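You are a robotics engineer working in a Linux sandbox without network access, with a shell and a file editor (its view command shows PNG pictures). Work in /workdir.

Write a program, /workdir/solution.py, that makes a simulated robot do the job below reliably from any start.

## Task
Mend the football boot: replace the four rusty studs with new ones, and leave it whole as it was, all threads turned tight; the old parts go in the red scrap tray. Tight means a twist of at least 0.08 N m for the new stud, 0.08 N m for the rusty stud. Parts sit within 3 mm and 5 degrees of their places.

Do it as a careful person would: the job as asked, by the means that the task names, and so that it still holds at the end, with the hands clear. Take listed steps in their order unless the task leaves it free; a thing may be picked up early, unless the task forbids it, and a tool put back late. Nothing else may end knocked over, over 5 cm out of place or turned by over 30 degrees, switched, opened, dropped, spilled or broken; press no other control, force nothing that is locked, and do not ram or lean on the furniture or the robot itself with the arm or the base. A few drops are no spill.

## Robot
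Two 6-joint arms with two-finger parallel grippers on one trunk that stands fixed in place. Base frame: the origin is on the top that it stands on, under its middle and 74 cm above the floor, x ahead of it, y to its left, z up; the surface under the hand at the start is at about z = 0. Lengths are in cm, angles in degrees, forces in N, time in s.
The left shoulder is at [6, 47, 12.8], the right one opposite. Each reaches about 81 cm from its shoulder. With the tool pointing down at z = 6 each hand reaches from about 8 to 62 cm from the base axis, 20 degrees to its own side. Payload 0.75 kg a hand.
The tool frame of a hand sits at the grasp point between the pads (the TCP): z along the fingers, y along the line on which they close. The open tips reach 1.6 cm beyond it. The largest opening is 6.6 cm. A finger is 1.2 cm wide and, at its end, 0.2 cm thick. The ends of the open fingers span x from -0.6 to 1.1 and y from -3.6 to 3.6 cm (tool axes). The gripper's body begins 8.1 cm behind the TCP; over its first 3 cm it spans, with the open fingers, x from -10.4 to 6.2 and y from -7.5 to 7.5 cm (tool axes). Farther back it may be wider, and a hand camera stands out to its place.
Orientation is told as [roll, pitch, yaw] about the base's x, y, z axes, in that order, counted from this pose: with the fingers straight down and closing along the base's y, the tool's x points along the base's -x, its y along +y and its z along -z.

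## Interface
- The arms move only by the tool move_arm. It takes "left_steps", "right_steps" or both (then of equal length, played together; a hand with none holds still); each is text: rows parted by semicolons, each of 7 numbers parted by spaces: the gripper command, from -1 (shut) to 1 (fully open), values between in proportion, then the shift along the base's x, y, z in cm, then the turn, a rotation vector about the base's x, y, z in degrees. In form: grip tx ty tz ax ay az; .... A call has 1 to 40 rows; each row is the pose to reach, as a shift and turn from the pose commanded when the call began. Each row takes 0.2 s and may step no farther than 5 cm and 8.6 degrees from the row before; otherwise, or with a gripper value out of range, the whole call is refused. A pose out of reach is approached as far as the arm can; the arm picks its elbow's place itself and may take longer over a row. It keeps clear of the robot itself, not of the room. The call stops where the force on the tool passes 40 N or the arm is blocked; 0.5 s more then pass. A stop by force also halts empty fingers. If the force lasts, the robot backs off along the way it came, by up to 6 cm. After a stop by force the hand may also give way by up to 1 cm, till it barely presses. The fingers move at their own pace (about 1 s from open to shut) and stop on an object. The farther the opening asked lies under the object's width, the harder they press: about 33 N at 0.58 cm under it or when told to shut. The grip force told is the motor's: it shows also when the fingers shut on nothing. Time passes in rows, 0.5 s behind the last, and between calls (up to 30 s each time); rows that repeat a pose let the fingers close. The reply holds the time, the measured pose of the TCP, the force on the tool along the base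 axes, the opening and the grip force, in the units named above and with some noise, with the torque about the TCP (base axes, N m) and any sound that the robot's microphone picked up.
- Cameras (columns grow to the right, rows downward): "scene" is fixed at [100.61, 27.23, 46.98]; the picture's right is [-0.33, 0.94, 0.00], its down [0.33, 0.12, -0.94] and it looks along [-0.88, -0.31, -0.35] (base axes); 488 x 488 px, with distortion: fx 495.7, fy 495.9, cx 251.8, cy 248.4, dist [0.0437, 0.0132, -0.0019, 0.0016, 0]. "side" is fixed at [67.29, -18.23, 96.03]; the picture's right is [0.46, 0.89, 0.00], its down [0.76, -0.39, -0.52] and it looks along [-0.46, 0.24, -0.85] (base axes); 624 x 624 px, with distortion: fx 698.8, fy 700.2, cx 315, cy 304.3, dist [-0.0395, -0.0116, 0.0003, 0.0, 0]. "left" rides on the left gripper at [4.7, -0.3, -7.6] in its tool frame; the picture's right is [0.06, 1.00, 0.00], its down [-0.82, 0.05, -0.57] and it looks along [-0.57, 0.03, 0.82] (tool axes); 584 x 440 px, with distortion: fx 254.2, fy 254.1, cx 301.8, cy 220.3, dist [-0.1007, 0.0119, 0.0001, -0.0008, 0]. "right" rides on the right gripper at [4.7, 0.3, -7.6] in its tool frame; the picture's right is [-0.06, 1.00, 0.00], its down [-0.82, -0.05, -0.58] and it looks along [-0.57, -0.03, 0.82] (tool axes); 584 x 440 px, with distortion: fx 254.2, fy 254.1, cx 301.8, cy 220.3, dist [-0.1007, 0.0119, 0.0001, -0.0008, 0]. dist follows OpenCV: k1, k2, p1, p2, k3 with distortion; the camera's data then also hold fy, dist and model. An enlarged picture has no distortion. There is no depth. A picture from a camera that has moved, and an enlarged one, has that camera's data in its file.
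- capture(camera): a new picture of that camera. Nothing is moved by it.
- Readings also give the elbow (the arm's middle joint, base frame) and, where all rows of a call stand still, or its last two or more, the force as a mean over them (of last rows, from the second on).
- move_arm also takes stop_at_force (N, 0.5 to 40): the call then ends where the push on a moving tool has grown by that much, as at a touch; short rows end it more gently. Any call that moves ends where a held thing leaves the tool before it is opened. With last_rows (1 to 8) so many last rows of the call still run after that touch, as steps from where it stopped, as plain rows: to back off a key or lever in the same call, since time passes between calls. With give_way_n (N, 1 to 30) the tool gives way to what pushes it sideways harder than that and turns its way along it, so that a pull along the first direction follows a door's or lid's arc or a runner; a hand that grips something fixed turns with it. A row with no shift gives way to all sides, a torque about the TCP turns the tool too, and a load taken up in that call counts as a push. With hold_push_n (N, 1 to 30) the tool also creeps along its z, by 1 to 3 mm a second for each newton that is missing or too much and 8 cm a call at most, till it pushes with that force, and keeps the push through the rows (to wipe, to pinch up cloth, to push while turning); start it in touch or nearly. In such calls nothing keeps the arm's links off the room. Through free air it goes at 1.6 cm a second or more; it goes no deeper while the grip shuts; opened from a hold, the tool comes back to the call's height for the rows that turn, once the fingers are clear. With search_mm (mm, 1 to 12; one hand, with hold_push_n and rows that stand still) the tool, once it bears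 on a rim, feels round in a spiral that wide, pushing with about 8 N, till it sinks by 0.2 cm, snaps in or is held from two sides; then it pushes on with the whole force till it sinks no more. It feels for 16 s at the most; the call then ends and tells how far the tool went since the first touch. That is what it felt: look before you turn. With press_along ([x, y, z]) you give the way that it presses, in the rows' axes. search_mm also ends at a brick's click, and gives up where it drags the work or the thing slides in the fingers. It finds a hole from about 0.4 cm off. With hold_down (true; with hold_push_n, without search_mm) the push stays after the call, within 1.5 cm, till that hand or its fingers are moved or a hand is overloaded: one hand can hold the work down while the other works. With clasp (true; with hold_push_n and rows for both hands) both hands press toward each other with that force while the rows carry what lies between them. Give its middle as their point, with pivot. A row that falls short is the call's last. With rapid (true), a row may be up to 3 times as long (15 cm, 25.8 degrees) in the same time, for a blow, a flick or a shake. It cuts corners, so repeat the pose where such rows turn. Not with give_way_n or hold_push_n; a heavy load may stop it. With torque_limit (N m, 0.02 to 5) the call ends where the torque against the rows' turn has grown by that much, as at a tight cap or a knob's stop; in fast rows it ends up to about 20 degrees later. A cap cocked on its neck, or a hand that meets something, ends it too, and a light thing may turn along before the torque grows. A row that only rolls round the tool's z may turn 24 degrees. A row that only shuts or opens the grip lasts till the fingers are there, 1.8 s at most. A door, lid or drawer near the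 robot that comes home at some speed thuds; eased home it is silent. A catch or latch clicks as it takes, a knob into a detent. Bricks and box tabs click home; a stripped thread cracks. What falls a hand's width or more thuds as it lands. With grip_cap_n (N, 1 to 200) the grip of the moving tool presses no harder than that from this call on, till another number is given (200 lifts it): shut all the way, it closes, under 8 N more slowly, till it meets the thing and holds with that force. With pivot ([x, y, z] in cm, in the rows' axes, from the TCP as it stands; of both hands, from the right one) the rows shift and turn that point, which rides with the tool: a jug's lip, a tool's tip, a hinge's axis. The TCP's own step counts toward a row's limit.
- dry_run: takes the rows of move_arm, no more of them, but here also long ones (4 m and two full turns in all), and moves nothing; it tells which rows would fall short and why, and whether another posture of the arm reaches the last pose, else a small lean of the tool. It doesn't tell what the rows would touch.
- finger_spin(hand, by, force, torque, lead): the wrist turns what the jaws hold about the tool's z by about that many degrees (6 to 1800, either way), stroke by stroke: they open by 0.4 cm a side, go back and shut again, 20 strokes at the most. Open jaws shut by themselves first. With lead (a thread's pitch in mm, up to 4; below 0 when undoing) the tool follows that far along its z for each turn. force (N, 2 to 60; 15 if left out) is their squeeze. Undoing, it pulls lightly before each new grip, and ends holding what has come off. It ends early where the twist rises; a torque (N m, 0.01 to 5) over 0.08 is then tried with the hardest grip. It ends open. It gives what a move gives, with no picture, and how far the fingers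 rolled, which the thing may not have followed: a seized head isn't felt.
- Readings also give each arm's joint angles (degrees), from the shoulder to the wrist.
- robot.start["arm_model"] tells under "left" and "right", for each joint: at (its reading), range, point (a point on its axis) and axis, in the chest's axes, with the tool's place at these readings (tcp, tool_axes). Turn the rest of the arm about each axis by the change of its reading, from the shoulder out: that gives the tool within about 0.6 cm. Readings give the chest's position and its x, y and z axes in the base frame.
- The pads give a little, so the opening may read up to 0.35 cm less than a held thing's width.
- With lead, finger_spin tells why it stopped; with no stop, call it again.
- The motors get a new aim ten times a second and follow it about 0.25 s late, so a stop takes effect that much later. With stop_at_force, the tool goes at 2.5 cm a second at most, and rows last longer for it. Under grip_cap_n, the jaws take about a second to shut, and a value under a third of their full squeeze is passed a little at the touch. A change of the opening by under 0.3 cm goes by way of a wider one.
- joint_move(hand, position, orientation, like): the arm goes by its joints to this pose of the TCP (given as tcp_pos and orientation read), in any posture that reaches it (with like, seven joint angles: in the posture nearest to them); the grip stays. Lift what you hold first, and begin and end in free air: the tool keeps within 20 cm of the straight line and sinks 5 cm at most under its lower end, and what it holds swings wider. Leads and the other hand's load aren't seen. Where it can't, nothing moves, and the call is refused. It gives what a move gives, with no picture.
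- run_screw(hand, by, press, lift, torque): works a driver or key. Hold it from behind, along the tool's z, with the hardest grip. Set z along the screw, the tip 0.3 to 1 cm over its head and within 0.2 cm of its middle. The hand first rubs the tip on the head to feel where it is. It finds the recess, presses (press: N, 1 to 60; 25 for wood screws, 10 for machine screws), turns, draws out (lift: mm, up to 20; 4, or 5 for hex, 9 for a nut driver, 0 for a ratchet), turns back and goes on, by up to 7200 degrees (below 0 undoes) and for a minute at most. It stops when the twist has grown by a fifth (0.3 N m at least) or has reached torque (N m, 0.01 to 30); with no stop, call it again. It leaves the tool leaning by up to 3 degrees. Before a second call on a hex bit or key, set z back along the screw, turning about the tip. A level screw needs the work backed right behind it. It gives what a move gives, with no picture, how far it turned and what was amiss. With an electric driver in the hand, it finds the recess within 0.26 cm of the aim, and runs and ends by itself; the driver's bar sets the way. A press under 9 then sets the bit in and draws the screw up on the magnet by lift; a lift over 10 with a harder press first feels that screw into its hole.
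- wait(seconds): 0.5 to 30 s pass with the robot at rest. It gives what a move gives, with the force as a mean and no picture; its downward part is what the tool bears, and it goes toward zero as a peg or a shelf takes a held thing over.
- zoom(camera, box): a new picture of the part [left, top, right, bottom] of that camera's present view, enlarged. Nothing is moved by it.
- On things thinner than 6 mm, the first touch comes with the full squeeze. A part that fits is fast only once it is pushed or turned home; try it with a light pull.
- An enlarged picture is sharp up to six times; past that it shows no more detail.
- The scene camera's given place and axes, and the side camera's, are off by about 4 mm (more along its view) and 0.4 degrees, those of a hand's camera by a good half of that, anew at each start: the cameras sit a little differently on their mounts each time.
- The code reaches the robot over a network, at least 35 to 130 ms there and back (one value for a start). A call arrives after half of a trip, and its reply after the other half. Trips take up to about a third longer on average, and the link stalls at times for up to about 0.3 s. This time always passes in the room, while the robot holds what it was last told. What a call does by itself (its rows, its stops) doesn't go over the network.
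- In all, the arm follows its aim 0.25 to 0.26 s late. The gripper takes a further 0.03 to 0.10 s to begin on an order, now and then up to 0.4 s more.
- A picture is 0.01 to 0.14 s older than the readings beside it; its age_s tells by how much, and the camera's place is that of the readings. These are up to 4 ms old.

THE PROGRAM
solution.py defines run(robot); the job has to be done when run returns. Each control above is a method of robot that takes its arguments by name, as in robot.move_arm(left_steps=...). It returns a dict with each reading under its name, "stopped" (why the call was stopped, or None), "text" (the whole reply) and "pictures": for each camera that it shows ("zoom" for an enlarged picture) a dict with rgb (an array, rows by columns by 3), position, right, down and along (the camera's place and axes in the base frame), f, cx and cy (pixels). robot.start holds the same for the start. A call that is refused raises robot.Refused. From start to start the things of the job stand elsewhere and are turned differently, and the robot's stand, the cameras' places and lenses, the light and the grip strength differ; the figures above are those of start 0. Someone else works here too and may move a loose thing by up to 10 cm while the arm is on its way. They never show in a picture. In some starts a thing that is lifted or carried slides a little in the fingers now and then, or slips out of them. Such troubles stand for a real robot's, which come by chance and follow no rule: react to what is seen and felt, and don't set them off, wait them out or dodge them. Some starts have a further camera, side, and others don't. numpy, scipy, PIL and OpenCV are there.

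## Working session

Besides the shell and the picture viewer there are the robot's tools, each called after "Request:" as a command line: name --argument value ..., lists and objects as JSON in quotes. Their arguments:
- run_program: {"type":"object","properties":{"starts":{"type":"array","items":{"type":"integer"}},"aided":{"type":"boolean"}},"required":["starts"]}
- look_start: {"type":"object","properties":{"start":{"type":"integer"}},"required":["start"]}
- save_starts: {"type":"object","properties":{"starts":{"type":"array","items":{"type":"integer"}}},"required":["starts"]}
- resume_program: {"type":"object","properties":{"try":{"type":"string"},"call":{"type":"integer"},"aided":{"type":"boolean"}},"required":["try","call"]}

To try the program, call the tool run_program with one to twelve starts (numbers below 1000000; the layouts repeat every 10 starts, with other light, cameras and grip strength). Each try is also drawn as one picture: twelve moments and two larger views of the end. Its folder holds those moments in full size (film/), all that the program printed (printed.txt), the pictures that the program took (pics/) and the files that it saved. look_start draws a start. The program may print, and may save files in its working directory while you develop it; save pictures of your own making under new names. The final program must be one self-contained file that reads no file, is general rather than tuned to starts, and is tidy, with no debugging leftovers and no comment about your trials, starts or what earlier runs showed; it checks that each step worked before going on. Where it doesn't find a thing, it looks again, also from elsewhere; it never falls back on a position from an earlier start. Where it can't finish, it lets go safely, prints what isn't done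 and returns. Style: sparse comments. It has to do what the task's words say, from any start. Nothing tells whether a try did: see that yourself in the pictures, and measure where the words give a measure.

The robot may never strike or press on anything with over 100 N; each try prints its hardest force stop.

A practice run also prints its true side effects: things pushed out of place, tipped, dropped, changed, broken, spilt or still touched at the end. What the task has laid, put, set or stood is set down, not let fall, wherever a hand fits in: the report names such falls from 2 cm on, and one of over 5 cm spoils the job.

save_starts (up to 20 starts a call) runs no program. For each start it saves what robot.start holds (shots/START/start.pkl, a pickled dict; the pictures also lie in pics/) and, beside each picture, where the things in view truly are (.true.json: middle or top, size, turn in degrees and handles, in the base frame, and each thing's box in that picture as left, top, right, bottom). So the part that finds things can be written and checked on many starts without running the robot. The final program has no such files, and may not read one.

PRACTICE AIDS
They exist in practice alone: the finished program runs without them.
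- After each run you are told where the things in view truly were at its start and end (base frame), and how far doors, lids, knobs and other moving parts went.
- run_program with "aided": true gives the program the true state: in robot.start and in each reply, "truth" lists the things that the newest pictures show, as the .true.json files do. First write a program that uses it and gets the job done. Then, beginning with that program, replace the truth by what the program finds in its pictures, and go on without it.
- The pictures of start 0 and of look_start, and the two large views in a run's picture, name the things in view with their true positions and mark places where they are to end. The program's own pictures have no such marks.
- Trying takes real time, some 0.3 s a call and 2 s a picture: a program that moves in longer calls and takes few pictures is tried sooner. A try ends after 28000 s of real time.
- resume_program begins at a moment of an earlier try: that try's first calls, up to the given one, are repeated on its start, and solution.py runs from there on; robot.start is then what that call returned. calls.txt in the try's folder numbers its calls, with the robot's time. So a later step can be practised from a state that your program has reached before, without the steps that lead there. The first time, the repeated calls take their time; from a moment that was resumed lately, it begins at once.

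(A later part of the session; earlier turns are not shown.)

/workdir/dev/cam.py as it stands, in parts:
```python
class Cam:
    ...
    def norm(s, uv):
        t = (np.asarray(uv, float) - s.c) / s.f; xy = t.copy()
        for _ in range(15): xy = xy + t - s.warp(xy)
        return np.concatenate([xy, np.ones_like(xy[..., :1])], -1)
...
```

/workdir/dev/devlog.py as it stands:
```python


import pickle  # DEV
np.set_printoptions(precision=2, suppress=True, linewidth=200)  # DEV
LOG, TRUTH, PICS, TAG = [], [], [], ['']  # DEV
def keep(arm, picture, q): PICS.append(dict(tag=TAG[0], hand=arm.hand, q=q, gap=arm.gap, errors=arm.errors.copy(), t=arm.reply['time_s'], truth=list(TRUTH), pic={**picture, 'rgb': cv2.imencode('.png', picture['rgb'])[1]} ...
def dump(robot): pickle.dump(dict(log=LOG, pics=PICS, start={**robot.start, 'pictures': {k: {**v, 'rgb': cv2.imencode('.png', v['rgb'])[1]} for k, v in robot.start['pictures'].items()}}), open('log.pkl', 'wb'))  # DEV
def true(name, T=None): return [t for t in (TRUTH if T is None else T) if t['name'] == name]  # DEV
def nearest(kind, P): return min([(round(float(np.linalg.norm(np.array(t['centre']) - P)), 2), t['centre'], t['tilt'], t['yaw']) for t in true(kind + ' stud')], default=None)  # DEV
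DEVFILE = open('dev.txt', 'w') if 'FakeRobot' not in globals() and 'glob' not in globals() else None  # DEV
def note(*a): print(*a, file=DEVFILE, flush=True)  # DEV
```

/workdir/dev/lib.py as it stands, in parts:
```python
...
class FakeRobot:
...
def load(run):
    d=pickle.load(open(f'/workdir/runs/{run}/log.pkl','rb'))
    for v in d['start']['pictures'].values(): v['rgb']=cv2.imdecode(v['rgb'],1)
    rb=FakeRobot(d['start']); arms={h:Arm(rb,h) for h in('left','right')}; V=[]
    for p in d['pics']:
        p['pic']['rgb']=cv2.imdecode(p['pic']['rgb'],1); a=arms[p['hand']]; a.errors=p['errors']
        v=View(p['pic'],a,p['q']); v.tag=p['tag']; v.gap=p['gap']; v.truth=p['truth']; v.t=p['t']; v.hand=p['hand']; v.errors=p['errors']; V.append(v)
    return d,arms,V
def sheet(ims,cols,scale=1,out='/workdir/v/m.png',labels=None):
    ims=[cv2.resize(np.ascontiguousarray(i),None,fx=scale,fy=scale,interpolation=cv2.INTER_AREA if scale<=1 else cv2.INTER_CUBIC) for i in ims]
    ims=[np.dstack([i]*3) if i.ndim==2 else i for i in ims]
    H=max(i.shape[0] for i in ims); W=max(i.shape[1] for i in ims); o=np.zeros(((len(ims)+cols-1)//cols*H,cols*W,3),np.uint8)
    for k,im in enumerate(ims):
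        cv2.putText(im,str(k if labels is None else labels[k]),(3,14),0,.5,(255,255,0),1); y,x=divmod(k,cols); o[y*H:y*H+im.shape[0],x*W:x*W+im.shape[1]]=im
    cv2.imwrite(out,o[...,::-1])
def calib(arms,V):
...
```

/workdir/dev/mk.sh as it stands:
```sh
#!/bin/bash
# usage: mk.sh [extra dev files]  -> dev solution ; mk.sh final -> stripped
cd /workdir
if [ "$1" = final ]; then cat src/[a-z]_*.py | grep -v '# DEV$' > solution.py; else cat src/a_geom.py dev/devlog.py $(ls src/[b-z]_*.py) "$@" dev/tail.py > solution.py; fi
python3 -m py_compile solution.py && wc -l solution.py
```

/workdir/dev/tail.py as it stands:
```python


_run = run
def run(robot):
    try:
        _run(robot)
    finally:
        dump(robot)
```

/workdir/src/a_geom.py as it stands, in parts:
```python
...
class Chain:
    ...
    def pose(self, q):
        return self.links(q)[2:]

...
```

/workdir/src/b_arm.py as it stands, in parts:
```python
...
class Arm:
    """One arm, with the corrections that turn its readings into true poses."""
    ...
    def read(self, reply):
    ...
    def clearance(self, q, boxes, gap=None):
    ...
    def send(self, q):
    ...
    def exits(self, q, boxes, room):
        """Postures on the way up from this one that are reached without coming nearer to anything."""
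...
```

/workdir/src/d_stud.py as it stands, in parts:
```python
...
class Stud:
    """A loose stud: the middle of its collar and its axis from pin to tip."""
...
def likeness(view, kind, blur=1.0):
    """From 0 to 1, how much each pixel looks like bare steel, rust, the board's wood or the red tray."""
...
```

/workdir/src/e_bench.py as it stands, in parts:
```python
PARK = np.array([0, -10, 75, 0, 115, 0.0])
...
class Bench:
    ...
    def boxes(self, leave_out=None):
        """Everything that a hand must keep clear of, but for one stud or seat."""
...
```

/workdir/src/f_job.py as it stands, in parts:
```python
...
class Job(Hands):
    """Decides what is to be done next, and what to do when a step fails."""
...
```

View /workdir/v/m.png

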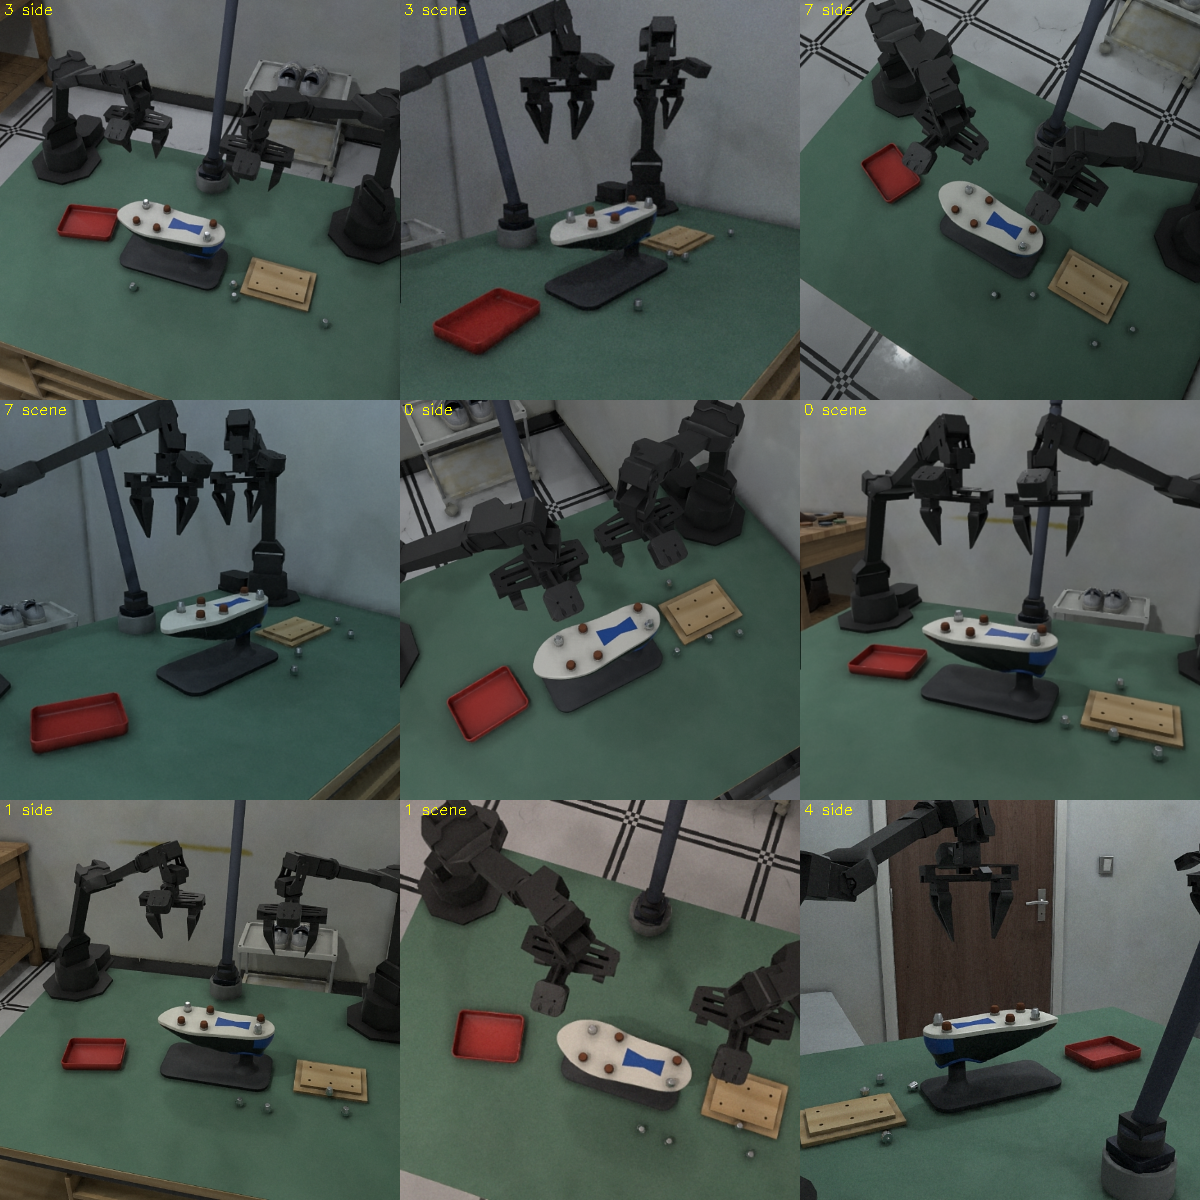

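```bash
cd /workdir; cat > dev/x4.py <<'E'


def run(robot):
    L, Rr = Arm(robot, 'left'), Arm(robot, 'right')
    def t(a, q, tag=''):
        q = np.array(q, float); b = a.q.copy()
        try: a.send(q); r = 'ok'
        except Trouble as e: r = 'REFUSED ' + str(e)[-45:]
        print(a.hand[0], b.round(0), '->', q.round(1), r, '%.1f' % a.reply['time_s'])
    t(Rr, [12, -10, 75, 0, 115, 0])
    t(L, [60, 30, 40, 0, 100, -90])
    for el in (24, 23, 22, 21, 19, 27, 30):
        t(L, [60, 42, el, 2.5, 86, -90]); t(L, [60, 42, el, 2.5, 86, 90]); t(L, [60, 42, el, 2.5, 86, 0])
    t(L, [12, -10, 75, 0, 115, 0])
    t(Rr, [78, -15, 110, 0, 60, 0])
    t(Rr, [78.9, -34.7, 148.4, -4.6, 14.8, 7.2])
    for q in ([40, -30, 140, 0, 30, 7], [20, -10, 100, 0, 90, 7], [78.9, -34.7, 148.4, -4.6, 14.8, 7.2], [78.9, -34.7, 148.4, -4.6, 14.8, 170], [12, -10, 75, 0, 115, 0]):
        t(Rr, q)
E
dev/mk.sh dev/x4.py
```

```text
1489 solution.py
```

Request:
run_program --starts '[7]'

```text
start 7: the program ran to its end; ended at 69 s after 31 calls; force stops 0; side effects: none; picture: runs/022_start7/film.png
truly, at the start (base frame, cm): new stud middle [42.9, 35.4, 1.1], turned 155.0 degrees; new stud middle [34.3, 9.8, 15.1], turned -90.0 degrees; new stud middle [35.2, 41.8, 1.1], turned -53.0 degrees; new stud middle [40.5, 16.9, 1.1], turned 142.0 degrees; new stud middle [29.0, -8.2, 15.1], turned -90.0 degrees; new stud middle [45.4, 8.7, 1.1], turned 70.0 degrees; rusty stud middle [29.7, 9.8, 14.9], turned -90.0 degrees; rusty stud middle [28.8, -2.6, 14.9], turned -90.0 degrees; rusty stud middle [35.5, -2.6, 14.9], turned -90.0 degrees; rusty stud middle [34.9, -8.2, 14.9], turned -90.0 degrees; scrap top [32.0, -33.3, 0.4], turned -112.0 degrees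; football boot middle [32.0, -0.7, 7.3], turned -90.0 degrees; stud board middle [31.0, 27.8, 0.9], turned -90.0 degrees; red scrap tray middle [32.0, -33.3, 1.2], turned -112.0 degrees
truly, at the end (base frame, cm): new stud middle [42.9, 35.4, 1.1], turned 155.0 degrees; new stud middle [34.3, 9.8, 15.1], turned -90.0 degrees; new stud middle [35.2, 41.8, 1.1], turned -53.0 degrees; new stud middle [40.5, 16.9, 1.1], turned 142.0 degrees; new stud middle [29.0, -8.2, 15.1], turned -90.0 degrees; new stud middle [45.4, 8.7, 1.1], turned 70.0 degrees; rusty stud middle [29.7, 9.8, 14.9], turned -90.0 degrees; rusty stud middle [28.8, -2.6, 14.9], turned -90.0 degrees; rusty stud middle [35.5, -2.6, 14.9], turned -90.0 degrees; rusty stud middle [34.9, -8.2, 14.9], turned -90.0 degrees; scrap top [32.0, -33.3, 0.4], turned -112.0 degrees; red scrap tray middle [32.0, -33.3, 1.2], turned -112.0 degrees; stud board middle [31.0, 27.8, 0.9], turned -90.0 degrees
r [ 60.  18.  49.   0. 113.  60.] -> [ 12. -10.  75.   0. 115.   0.] ok 1.7
l [ 60.  10.  61.   0. 109.  60.] -> [ 60.  30.  40.   0. 100. -90.] ok 4.4
l [ 60.  30.  41.   0. 100. -90.] -> [ 60.   42.   24.    2.5  86.  -90. ] ok 5.5
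l [ 60.  43.  24.   2.  87. -90.] -> [60.  42.  24.   2.5 86.  90. ] ok 8.5
l [60. 43. 25.  2. 86. 90.] -> [60.  42.  24.   2.5 86.   0. ] ok 10.4
l [60. 43. 24.  2. 86.  0.] -> [ 60.   42.   23.    2.5  86.  -90. ] ok 12.4
l [ 60.  43.  22.   2.  87. -90.] -> [60.  42.  23.   2.5 86.  90. ] ok 15.4
l [60. 43. 24.  3. 86. 90.] -> [60.  42.  23.   2.5 86.   0. ] ok 17.4
l [60. 43. 23.  3. 86.  0.] -> [ 60.   42.   22.    2.5  86.  -90. ] ok 19.3
l [ 60.  43.  23.   3.  86. -90.] -> [60.  42.  22.   2.5 86.  90. ] ok 22.3
l [60. 43. 23.  3. 86. 90.] -> [60.  42.  22.   2.5 86.   0. ] ok 24.2
l [60. 43. 22.  3. 86.  0.] -> [ 60.   42.   21.    2.5  86.  -90. ] ok 26.2
l [ 60.  43.  23.   3.  85. -90.] -> [60.  42.  21.   2.5 86.  90. ] ok 29.2
l [60. 43. 23.  3. 85. 90.] -> [60.  42.  21.   2.5 86.   0. ] ok 31.1
l [60. 43. 21.  2. 86.  0.] -> [ 60.   42.   19.    2.5  86.  -90. ] ok 33.1
l [ 60.  44.  19.   2.  86. -90.] -> [60.  42.  19.   2.5 86.  90. ] ok 36.1
l [60. 43. 20.  3. 86. 90.] -> [60.  42.  19.   2.5 86.   0. ] ok 38.0
l [60. 44. 19.  2. 86.  1.] -> [ 60.   42.   27.    2.5  86.  -90. ] ok 40.0
l [ 60.  42.  28.   2.  85. -90.] -> [60.  42.  27.   2.5 86.  90. ] ok 43.0
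l [60. 42. 28.  3. 86. 90.] -> [60.  42.  27.   2.5 86.   0. ] ok 44.9
l [60. 43. 27.  3. 87.  0.] -> [ 60.   42.   30.    2.5  86.  -90. ] ok 46.9
l [ 60.  43.  30.   2.  86. -90.] -> [60.  42.  30.   2.5 86.  90. ] ok 49.9
l [60. 43. 31.  3. 86. 89.] -> [60.  42.  30.   2.5 86.   0. ] ok 51.9
l [60. 43. 31.  2. 86.  0.] -> [ 12. -10.  75.   0. 115.   0.] ok 53.6
r [ 12.  -8.  75.  -0. 115.   0.] -> [ 78. -15. 110.   0.  60.   0.] ok 55.7
r [ 78. -13. 110.   0.  61.  -0.] -> [ 78.9 -34.7 148.4  -4.6  14.8   7.2] ok 57.3
r [ 79. -34. 148.  -5.  15.   8.] -> [ 40. -30. 140.   0.  30.   7.] ok 58.9
r [ 40. -30. 141.   0.  30.   7.] -> [ 20. -10. 100.   0.  90.   7.] ok 60.8
r [ 20. -10. 101.   0.  89.   7.] -> [ 78.9 -34.7 148.4  -4.6  14.8   7.2] ok 63.0
r [ 79. -34. 148.  -6.  15.   9.] -> [ 78.9 -34.7 148.4  -4.6  14.8 170. ] ok 65.9
r [ 79. -34. 149.  -4.  15. 169.] -> [ 12. -10.  75.   0. 115.   0.] ok 68.8
```

```bash
cd /workdir; grep -n -E '^[0-9]+ 71[0-5]\.' runs/021_start7/calls.txt | head; cat > dev/x5.py <<'E'


def run(robot):
    print(list(robot.start.keys()))
    class Fake: pass
    f = Fake(); f.start = pickle.load(open('/workdir/runs/021_start7/log.pkl', 'rb'))['start']
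    L = Arm(f, 'left'); L.robot = robot; L.gap_asked = 0
    L.read(robot.wait(seconds=0.5))
    def t(a, q, tag=''):
        q = np.array(q, float); b = a.q.copy()
        try: a.send(q); r = 'ok'
        except Trouble as e: r = 'REFUSED ' + str(e)[-45:]
        print(a.hand[0], b.round(0), '->', q.round(1), r, '%.1f' % a.reply['time_s'], a.gap)
    for r in (90, 60, 30, 0, -90, 0, 90, -90, -165, 165):
        t(L, [60, 42, 25, 2.5, 86, r])
    t(L, [60, 20, 60, 0, 100, 0])
    for r in (90, -90, 165, -165, 0):
        t(L, [60, 20, 60, 0, 100, r])
    for r in (90, -90, 165, -165, 0):
        t(L, [60, 20, 60, 0, 88, r])
    for r in (90, -90, 165, -165, 0):
        t(L, [60, 20, 60, 0, 50, r])
    t(L, [60, 20, 60, 0, 100, 0]); t(L, [60, 20, 60, 0, 30, 0]); t(L, [60, 20, 60, 0, 100, 0]); t(L, [20, 20, 60, 0, 50, 0]); t(L, [70, 20, 60, 0, 50, 0])
def dump(robot): pass
E
dev/mk.sh dev/x5.py
```

```text
590:590 711.1 s joint_move
591:591 711.9 s joint_move
592:592 712.0 s capture
593:593 714.8 s joint_move
1495 solution.py
```

Request:
resume_program --try "021_start7" --call 592

```text
start 7: the program ran to its end; ended at 753 s after 32 calls; force stops 0; side effects: fb stud2 is still touched; picture: runs/023_start7/film.png
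truly, at the start (base frame, cm): new stud middle [42.9, 35.4, 1.1], turned 155.0 degrees; new stud middle [34.3, 9.8, 15.1], turned -90.0 degrees; new stud middle [35.2, 41.8, 1.1], turned -53.0 degrees; new stud middle [40.5, 16.9, 1.1], turned 142.0 degrees; new stud middle [29.0, -8.2, 15.1], turned -90.0 degrees; new stud middle [45.4, 8.7, 1.1], turned 70.0 degrees; rusty stud middle [29.7, 9.8, 14.9], turned -90.0 degrees; rusty stud middle [28.8, -2.6, 14.9], turned -90.0 degrees; rusty stud middle [35.5, -2.6, 14.9], turned -90.0 degrees; rusty stud middle [34.9, -8.2, 14.9], turned -90.0 degrees; scrap top [32.0, -33.3, 0.4], turned -112.0 degrees; football boot middle [32.0, -0.7, 7.3], turned -90.0 degrees; stud board middle [31.0, 27.8, 0.9], turned -90.0 degrees; red scrap tray middle [32.0, -33.3, 1.2], turned -112.0 degrees
truly, at the end (base frame, cm): new stud middle [42.9, 35.4, 1.1], turned 155.0 degrees; new stud middle [34.4, 9.7, 15.1], turned -88.0 degrees; new stud middle [36.6, -7.9, 27.6], turned 60.0 degrees; new stud middle [40.5, 16.9, 1.1], turned 142.0 degrees; new stud middle [29.8, -8.5, 15.1], turned -88.0 degrees; new stud middle [45.4, 8.7, 1.1], turned 70.0 degrees; rusty stud middle [12.9, -19.4, 0.9], turned -116.0 degrees; rusty stud middle [31.7, -34.9, 1.3], turned -105.0 degrees; rusty stud middle [36.0, -2.7, 15.3], turned 134.0 degrees; rusty stud middle [30.5, -36.8, 1.3], turned -47.0 degrees; scrap top [32.1, -33.4, 0.4], turned -112.0 degrees; football boot middle [32.5, -0.9, 7.3], turned -88.0 degrees; red scrap tray middle [32.1, -33.4, 1.2], turned -112.0 degrees; stud board middle [31.0, 27.8, 0.9], turned -90.0 degrees
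> [ 60.   42.   25.    2.5  86.  -90. ] ok 718.1 1.63
l [ 60.  46.  24.   3.  87. -90.] -> [  60.    42.    25.     2.5   86.  -165. ] REFUSED o there: it found no way there; nothing moved 718.1 1.63
l [ 60.  46.  24.   3.  87. -90.] -> [ 60.   42.   25.    2.5  86.  165. ] REFUSED o there: it found no way there; nothing moved 718.1 1.63
l [ 60.  46.  24.   3.  87. -90.] -> [ 60.  20.  60.   0. 100.   0.] ok 720.2 1.63
l [ 60.  22.  60.  -0. 100.  -0.] -> [ 60.  20.  60.   0. 100.  90.] ok 722.1 1.63
l [ 60.  22.  60.   0. 100.  90.] -> [ 60.  20.  60.   0. 100. -90.] ok 725.2 1.63
l [ 60.  22.  60.   0. 100. -90.] -> [ 60.  20.  60.   0. 100. 165.] ok 729.2 1.63
l [ 60.  22.  60.   0. 100. 165.] -> [  60.   20.   60.    0.  100. -165.] ok 734.2 1.63
l [  60.   22.   60.    0.  100. -165.] -> [ 60.  20.  60.   0. 100.   0.] ok 737.1 1.63
l [ 60.  22.  60.  -0. 100.  -0.] -> [60. 20. 60.  0. 88. 90.] ok 739.0 1.63
l [60. 22. 60.  0. 88. 90.] -> [ 60.  20.  60.   0.  88. -90.] ok 742.0 1.63
l [ 60.  23.  60.  -0.  88. -90.] -> [ 60.  20.  60.   0.  88. 165.] ok 746.1 1.63
l [ 60.  22.  60.   0.  88. 165.] -> [  60.   20.   60.    0.   88. -165.] REFUSED o there: it found no way there; nothing moved 746.1 1.63
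l [ 60.  22.  60.   0.  88. 165.] -> [60. 20. 60.  0. 88.  0.] ok 749.1 1.63
l [60. 23. 60.  0. 88.  0.] -> [60. 20. 60.  0. 50. 90.] ok 751.1 1.63
l [60. 23. 60.  0. 51. 90.] -> [ 60.  20.  60.   0.  50. -90.] REFUSED o there: it found no way there; nothing moved 751.1 1.63
l [60. 23. 60.  0. 51. 90.] -> [ 60.  20.  60.   0.  50. 165.] ok 752.9 1.63
l [ 60.  23.  60.   0.  51. 165.] -> [  60.   20.   60.    0.   50. -165.] REFUSED o there: it found no way there; nothing moved 752.9 1.63
l [ 60.  23.  60.   0.  51. 165.] -> [60. 20. 60.  0. 50.  0.] REFUSED o there: it found no way there; nothing moved 752.9 1.63
l [ 60.  23.  60.   0.  51. 165.] -> [ 60.  20.  60.   0. 100.   0.] REFUSED o there: it found no way there; nothing moved 752.9 1.63
l [ 60.  23.  60.   0.  51. 165.] -> [60. 20. 60.  0. 30.  0.] REFUSED o there: it found no way there; nothing moved 752.9 1.63
l [ 60.  23.  60.   0.  51. 165.] -> [ 60.  20.  60.   0. 100.   0.] REFUSED o there: it found no way there; nothing moved 752.9 1.63
l [ 60.  23.  60.   0.  51. 165.] -> [20. 20. 60.  0. 50.  0.] REFUSED o there: it found no way there; nothing moved 752.9 1.63
l [ 60.  23.  60.   0.  51. 165.] -> [70. 20. 60.  0. 50.  0.] REFUSED o there: it found no way there; nothing moved 752.9 1.63
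```

```bash
cd /workdir; head -12 runs/023_start7/printed.txt | cut -c1-600; tail -32 runs/023_start7/calls.txt | head -12
```

```text
['stopped', 'text', 'time_s', 'left_tcp_pos', 'left_orientation', 'left_contact_force', 'left_torque', 'left_finger_gap', 'left_grip_force', 'left_joint angles', 'left_elbow', 'right_tcp_pos', 'right_orientation', 'right_contact_force', 'right_torque', 'right_finger_gap', 'right_grip_force', 'right_joint angles', 'right_elbow', 'chest position', 'chest axes', 'taken', 'pictures', 'arm_model']
l [ 60.  46.  25.   3.  87. -90.] -> [60.  42.  25.   2.5 86.  90. ] REFUSED o there: it found no way there; nothing moved 716.2 1.63
l [ 60.  46.  25.   3.  87. -90.] -> [60.  42.  25.   2.5 86.  60. ] REFUSED o there: it found no way there; nothing moved 716.2 1.63
l [ 60.  46.  25.   3.  87. -90.] -> [60.  42.  25.   2.5 86.  30. ] REFUSED o there: it found no way there; nothing moved 716.2 1.63
l [ 60.  46.  25.   3.  87. -90.] -> [60.  42.  25.   2.5 86.   0. ] REFUSED o there: it found no way there; nothing moved 716.2 1.63
l [ 60.  46.  25.   3.  87. -90.] -> [ 60.   42.   25.    2.5  86.  -90. ] ok 717.2 1.63
l [ 60.  46.  24.   3.  87. -90.] -> [60.  42.  25.   2.5 86.   0. ] REFUSED o there: it found no way there; nothing moved 717.2 1.63
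l [ 60.  46.  24.   3.  87. -90.] -> [60.  42.  25.   2.5 86.  90. ] REFUSED o there: it found no way there; nothing moved 717.2 1.63
l [ 60.  46.  24.   3.  87. -90.] -> [ 60.   42.   25.    2.5  86.  -90. ] ok 718.1 1.63
l [ 60.  46.  24.   3.  87. -90.] -> [  60.    42.    25.     2.5   86.  -165. ] REFUSED o there: it found no way there; nothing moved 718.1 1.63
l [ 60.  46.  24.   3.  87. -90.] -> [ 60.   42.   25.    2.5  86.  165. ] REFUSED o there: it found no way there; nothing moved 718.1 1.63
l [ 60.  46.  24.   3.  87. -90.] -> [ 60.  20.  60.   0. 100.   0.] ok 720.2 1.63
576 694.6 s joint_move
577 696.7 s joint_move
578 697.5 s joint_move
579 697.6 s zoom
580 705.0 s joint_move
581 705.8 s joint_move
582 705.9 s zoom
583 706.8 s joint_move
584 707.6 s joint_move
585 708.4 s joint_move
586 709.2 s joint_move
587 709.9 s joint_move
```

```bash
cd /workdir; grep -A22 'STEP remove \[3\] 424' runs/021_start7/dev.txt | cut -c1-200; python3 - <<'E'
exec(open('/workdir/dev/lib.py').read())
d,arms,V=load('021_start7')
a=arms['right']; a.errors=[v for v in V if v.hand=='right'][-1].errors
for l in d['log']:
    if l[0]=='send' and 500<=l[5]<=520: print('%.1f'%l[5],l[1][0],l[3].round(1),l[4].round(1),a.pose(l[4])[0],l[7],l[6] and l[6][:20])
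    if l[0]=='rows' and 500<=l[5]<=520: print('%.1f'%l[5],'rows',l[2],l[3],l[4].round(1),a.pose(l[4])[0],l[6:])
E
grep -h -E 'pull' runs/021*/dev.txt | awk '{print $2,$3,$4,$5,$6,$7}' | sort | column -c 200
```

```text
STEP remove [3] 424.4
  seat 3 right 2 [31.43 -0.31 -0.01 -0.04 -1.19  0.12] rusty [([32.0, -0.7, 7.3], -90.0)]
     hold 3 right gap 1.63 [ 0.04  0.04 -0.01] trim 0.00 [7.0, 10.9, 4.1] 440.6
     hold 3 right gap 1.63 [ 0.05  0.03 -0.12] trim 0.00 [3.2, 5.3, -0.3] 454.2
     hold 3 right gap 1.63 [ 0.06  0.06 -0.03] trim 0.00 [8.4, 13.3, 8.3] 468.4
     hold 3 right gap 1.63 [ 0.03 -0.   -0.05] trim 0.00 [3.1, 4.5, 0.6] 481.2
     pull True 0.02 1.63 [-10.6, -16.2, -25.8] 486.1
     hold 3 right gap 1.63 [ 0.04  0.01 -0.06] trim 0.00 [-3.3, -4.0, 0.0] 495.6
     pull True 0.56 1.63 [2.5, 4.2, 0.5] 501.3
     hold 3 right gap 1.63 [0.04 0.02 0.09] trim 0.00 [5.6, 9.4, 3.5] 511.8
     pull False 0.71 0.0 [-4.6, -6.9, -5.9] 515.5
TROUBLE the fingers came up without the stud
STEP remove [3] 519.4
  seat 3 right 2 [31.94 -0.38  0.03 -0.7  -1.74  2.83] rusty [([32.5, -0.8, 7.3], -87.0)]
     hold 3 right gap 1.63 [0.06 0.02 0.06] trim 0.00 [9.4, 12.6, 6.7] 534.4
     pull False 1.03 1.63 [-2.2, -3.4, -2.2] 540.1
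  tray [ 31.55 -32.85 -22.5 ] 0.65 [ 31.55 -32.85 -22.5 ] [([32.1, -33.2, 1.2], -112.0)]
  set down right [ 32.09 -31.56   1.3 ] tilt 0 lean 0 [0.05 0.04 0.14] 1.63 552.6
STEP remove [5] 555.2
  seat 5 right 2 [31.88 -0.4  -0.05 -0.16 -0.47  2.64] rusty [([32.5, -0.8, 7.3], -87.0)]
     hold 5 right gap 1.63 [ 0.07  0.01 -0.05] trim 0.00 [2.5, 5.2, 1.8] 576.2
     hold 5 right gap 1.63 [ 0.07 -0.02  0.02] trim 0.00 [-1.3, -1.3, 0.4] 589.9
     hold 5 right gap 1.63 [0.1  0.04 0.1 ] trim 0.00 [2.5, 4.3, 1.6] 601.7
500.6 r [  57.    37.2   41.3   -0.1   97.6 -164.5] [  57.    38.8   42.6    0.    96.8 -164.7] [34.99 -2.17 17.25] [8.7, 14.3, 4.5] None
501.3 r [  57.1   37.1   41.2   -0.1   97.7 -164.5] [  57.    38.7   42.6    0.    96.8 -164.7] [34.98 -2.18 17.27] [2.5, 4.2, 0.5] None
502.1 r [  57.    37.2   42.2    0.    96.8 -164.7] [  57.1   38.7   42.5   -0.    96.9 -164.7] [34.99 -2.18 17.34] [5.9, 9.8, 3.9] None
503.1 rows 0 3.2 [  57.1   38.7   42.7   -0.    96.7 -164.7] [35.   -2.16 17.24] (None, 3.23, np.float64(-0.019498631026450535))
508.1 r [ 57.1  37.6  43.3  -0.   96.3 165.2] [ 57.   38.7  43.9   0.   96.1 164.9] [34.94 -2.26 16.59] [-4.6, -7.6, -3.7] None
509.0 r [ 57.2  37.1  43.   -0.   96.3 165. ] [ 57.1  38.7  43.   -0.1  96.6 165. ] [34.99 -2.21 17.11] [-5.7, -9.8, -4.9] None
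509.8 r [ 57.2  38.2  43.3   0.1  96.2 165. ] [ 57.1  38.7  43.5  -0.1  96.2 165. ] [34.97 -2.2  16.81] [-3.4, -4.9, -0.2] None
510.6 r [ 57.1  37.1  43.1  -0.1  96.2 165. ] [ 57.1  38.7  43.5   0.   96.2 165. ] [34.94 -2.18 16.81] [6.1, 11.1, 4.3] None
511.8 rows 0 0 [ 57.1  38.7  43.5  -0.   96.2 165. ] [34.96 -2.18 16.8 ] (None, 1.63, np.float64(-0.009623351143715198))
514.0 rows -330.0 0 [57.6 38.5 43.6  0.7 97.1 14.5] [34.15 -2.11 16.96] ('stopped in row 9 (right hand): the held thing left the tool; the commanded pose is now the measured one', 0.0, np.float64(-0.01768020360699443))
514.8 r [57.6 36.  42.4  0.7 97.7 14.5] [57.6 38.4 42.6  0.6 97.9 14.6] [34.15 -2.11 17.54] [-2.3, -4.0, -5.2] None
515.5 r [57.6 37.1 41.2  0.7 98.6 14.5] [57.6 38.4 42.4  0.7 98.  14.6] [34.18 -2.11 17.66] [-4.6, -6.9, -5.9] None
516.5 r [ 57.   41.2  31.   -0.1 105.3  14.6] [ 57.2  41.4  32.1  -0.  105.   14.5] [34.85 -2.22 20.13] [-10.9, -14.7, -6.9] None
517.3 r [ 57.2  39.9  31.7  -0.  105.   14.5] [ 57.2  41.9  31.6  -0.  105.2  14.5] [34.91 -2.15 19.99] [7.2, 12.6, 5.6] None
518.5 rows 0 3.2 [ 57.2  41.8  32.   -0.  105.   14.5] [34.87 -2.18 19.87] (None, 3.19, np.float64(-0.06012721672081398))
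519.4 r [ 57.2  31.3  41.9  -0.  103.   14.5] [ 57.2  34.1  41.4  -0.  103.6  14.6] [33.45 -4.31 22.03] [9.9, 16.0, 5.9] Nonebash: column: command not found
```

```bash
cd /workdir; grep -h -E 'pull' runs/021*/dev.txt | awk '{print $2,$3,$5,$6,$7}' | sort | paste - - - - ; cat > dev/t12.py <<'E'
exec(open('/workdir/dev/lib.py').read())
R=[]
for run in sys.argv[1:]:
    d=pickle.load(open(f'/workdir/runs/{run}/log.pkl','rb')); rb=FakeRobot(d['start']); arms={h:Arm(rb,h) for h in('left','right')}
    for l in d['log']:
        if l[0]=='send' and not l[6]:
            a=arms[l[1]]; p0=a.pose(l[2])[0]; p1=a.pose(l[4])[0]; 
            R.append((np.linalg.norm((p1-a.chain.shoulder)[:2]),p1[2]-p0[2],l[7][2],np.abs(l[4]-l[2]).max(),p1[2]))
R=np.array(R)
for lo,hi in((20,35),(35,45),(45,52),(52,65)):
    m=(R[:,0]>lo)&(R[:,0]<=hi)
    up=m&(R[:,1]>.15); dn=m&(R[:,1]<-.15)
    print(lo,hi,'up',up.sum(),np.percentile(R[up,2],[0,2,10,50,90]),'down',dn.sum(),np.percentile(R[dn,2],[10,50,90,98,100]))
E
python3 dev/t12.py 021_start0 021_start2 021_start3 021_start7
```

```text
False 0.65 [-1.2, 1.0, -5.9]	False 0.66 [-1.4, 2.2, -5.8]	False 0.67 [-0.9, -1.8, -5.4]	False 0.67 [-1.8, 3.0, -4.9]
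False 0.68 [-1.5, -1.5, -7.2]	False 0.71 [-1.3, -2.4, -5.7]	False 0.71 [-4.6, -6.9, -5.9]	False 0.74 [-0.9, -1.1, -4.6]
False 0.74 [0.7, -1.1, -5.8]	False 0.77 [-3.8, -6.2, -6.4]	False 0.78 [-5.2, -9.1, -6.3]	False 0.79 [-2.3, -2.0, -5.6]
False 0.82 [-3.2, -4.3, -6.5]	False 0.84 [-1.8, -1.3, -5.7]	False 0.84 [-4.2, -6.7, -5.9]	False 1.02 [-8.0, -10.4, -7.1]
False 1.03 [-2.2, -3.4, -2.2]	True 0.00 [-4.0, -6.1, -14.7]	True 0.01 [-12.8, -19.4, -27.0]	True 0.01 [-5.4, -5.3, -16.9]
True 0.01 [-6.7, -7.6, -20.6]	True 0.01 [-7.1, -7.5, -19.4]	True 0.01 [-8.3, -13.7, -25.7]	True 0.02 [-0.5, 0.5, -17.8]
True 0.02 [-1.5, 1.4, -19.0]	True 0.02 [-10.6, -16.2, -25.8]	True 0.02 [-2.7, -5.1, -15.8]	True 0.02 [-3.0, -4.1, -19.7]
True 0.02 [-3.5, -5.7, -15.0]	True 0.02 [-7.4, -10.5, -15.9]	True 0.02 [0.0, -0.2, -10.3]	True 0.03 [0.0, 1.0, -15.7]
True 0.04 [-2.9, 5.4, -25.1]	True 0.04 [-4.9, -5.0, -16.1]	True 0.24 [0.4, -0.5, -6.3]	True 0.56 [2.5, 4.2, 0.5]
20 35 up 117 [-8.3  -7.5  -6.84 -4.5   6.2 ] down 165 [-0.6   4.    5.2   7.59 10.8 ]
35 45 up 82 [-7.2  -6.68 -6.   -4.95  0.81] down 127 [-1.8   3.4   4.84  5.35  7.8 ]
45 52 up 141 [-11.2  -10.14  -8.3   -5.1    4.6 ] down 162 [-5.1   3.2   4.89  6.06  9.5 ]
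52 65 up 75 [-11.   -10.32  -8.66  -5.2    1.66] down 75 [-6.8  2.   5.6  6.8  7.5]
```

```bash
cd /workdir; cat > dev/t13.py <<'E'
exec(open('/workdir/dev/lib.py').read())
d,arms,V=load('021_start2')
J=Job(FakeRobot(d['start'])); J.arms=list(arms.values())
J.boot=np.array([31.8,-.6,0,0,0,0]); J.states=['empty','new','rusty','rusty','new','rusty']; J.studs=[Stud('rusty',[16,0,.9])]
for l in d['log']:
    if l[0]=='send' and 200<=l[5]<=225: print('%.1f'%l[5],l[1][0],l[3].round(1),l[4].round(1),arms[l[1]].clearance(l[4],J.boxes(),3.2))
    if l[0]=='send' and l[5]<205 and l[1]=='left': q=l[4]
a=arms['left']; a.gap_asked=3.2; a.q=q; B=J.boxes(); goal=np.r_[PARK[:5],q[5]]
print(a.clearance(np.array([q,goal]),B))
E=a.exits(q,B,min(a.clearance(q,B)-.25,2)); print(E)
for e in E[::3]: print(a.clearance(np.linspace(e,goal,16),B))
E
python3 dev/t13.py
```

```text
200.4 l [ 76.2  30.8  84.6   5.1  62.9 123.2] [ 76.4  30.9  84.5   5.   63.2 123.3] 0.38550802635707215
201.3 l [ 76.2  30.9  84.7   5.1  62.7 123.2] [ 76.4  30.9  84.5   5.   63.1 123.3] 0.3680817901241858
202.1 l [ 76.2  30.9  84.7   5.1  62.7 123.2] [ 76.4  30.8  84.5   5.   63.  123.3] 0.3460683054901111
203.0 l [ 76.4  29.4  84.2   5.   63.  123.3] [ 76.4  30.8  84.5   5.   63.1 123.2] 0.3626396613961991
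204.9 l [ 76.3  25.8  81.4   5.1  68.4 123.2] [ 76.3  28.6  81.8   5.1  68.5 123.2] 1.4098442226440855
206.5 l [76.3 25.2 80.3  5.  70.5 95.5] [76.3 27.9 80.9  5.1 70.5 96.1] 2.201556528240526
207.4 l [76.3 26.5 80.5  5.1 70.5 96.1] [76.3 27.8 80.9  5.1 70.4 95.8] 2.1353601333922714
210.4 l [76.3 25.3 80.6  5.  70.3 95.9] [76.3 27.8 80.9  5.2 70.4 95.9] 2.1586135593752607
211.2 l [76.3 26.4 80.5  5.2 70.4 95.9] [76.3 27.7 80.9  5.1 70.3 95.8] 2.1586225718616956
214.4 l [76.3 22.8 74.8  5.1 78.6 95.8] [76.3 25.4 75.6  5.1 78.2 95.8] 2.4973823835671065
216.0 l [ 78.4  49.   35.3   1.6 111.   91.1] [ 78.2  48.8  37.    1.9 110.1  91.4] 2.360904906540638
216.9 l [ 78.2  47.2  36.6   1.9 110.1  91.4] [ 78.2  49.4  36.5   1.9 110.4  91.2] 2.370228808128343
219.5 l [ 70.7  -4.6 112.4  22.5  35.4 103.7] [ 70.7  -2.4 112.1  22.9  36.  103.2] 3.717014325395247
220.7 l [ 70.9   7.8 122.6  42.6  16.1  81.4] [ 70.9   7.8 122.4  41.8  16.4  82. ] 2.0384766949841904
221.5 l [ 70.9   6.7 122.1  41.8  16.3  82. ] [ 70.9   7.9 122.6  41.6  16.2  82.3] 2.0589848393077106
222.9 l [ 70.9   0.3 118.1  28.6  24.7  96.2] [ 70.9   2.3 118.8  28.9  24.8  96.1] 2.6275508087812325
[ 1.41 31.3 ]
[[ 76.34  28.62  81.84   5.1   68.45 123.22]
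 [ 76.34  25.6   76.9    5.1   76.41 123.23]
 [ 76.34  23.77  68.27   5.1   86.87 123.24]
 [ 76.34  25.01  52.83   5.1  101.07 123.25]
 [ 76.33  25.64  76.83   5.1   76.44 123.22]
 [ 76.32  23.87  68.11   5.1   86.93 123.23]
 [ 76.31  25.22  52.49   5.1  101.2  123.23]
 [ 76.33  25.62  76.87   5.1   76.43 123.23]
 [ 76.33  23.82  68.19   5.1   86.9  123.23]
 [ 76.33  25.11  52.66   5.1  101.14 123.24]]
[ 1.41  0.54 -0.38 -1.8  -0.9  -0.11  3.97  7.88 12.12 16.36 20.49 24.47 28.27 31.07 31.21 31.3 ]
[ 1.41  5.09  8.53 10.09  9.95 10.92 12.95 15.78 18.83 21.69 24.58 27.5  30.38 31.1  31.22 31.3 ]
[ 1.44  5.13  8.57 10.08  9.95 10.93 12.95 15.78 18.83 21.7  24.58 27.51 30.39 31.1  31.22 31.3 ]
[ 1.43  5.11  8.55 10.08  9.95 10.92 12.95 15.78 18.83 21.69 24.58 27.5  30.39 31.1  31.22 31.3 ]
```

```bash
cd /workdir; cat > dev/t14.py <<'E'
exec(open('/workdir/dev/lib.py').read())
ims=[]
for run in sys.argv[1:]:
    d,arms,V=load(run); calib(arms,V)
    v=[v for v in V if v.tag=='tray'][-1]; ims+=[v.rgb,(likeness(v,'rusty')*255).astype(np.uint8)]
    S=[v for v in V if v.tag=='insert']
    if S: ims+=[S[0].rgb]*2
sheet(ims,4,.55)
E
python3 dev/t14.py 021_start0 021_start2 021_start3 021_start7
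```

```text
(no output)
```

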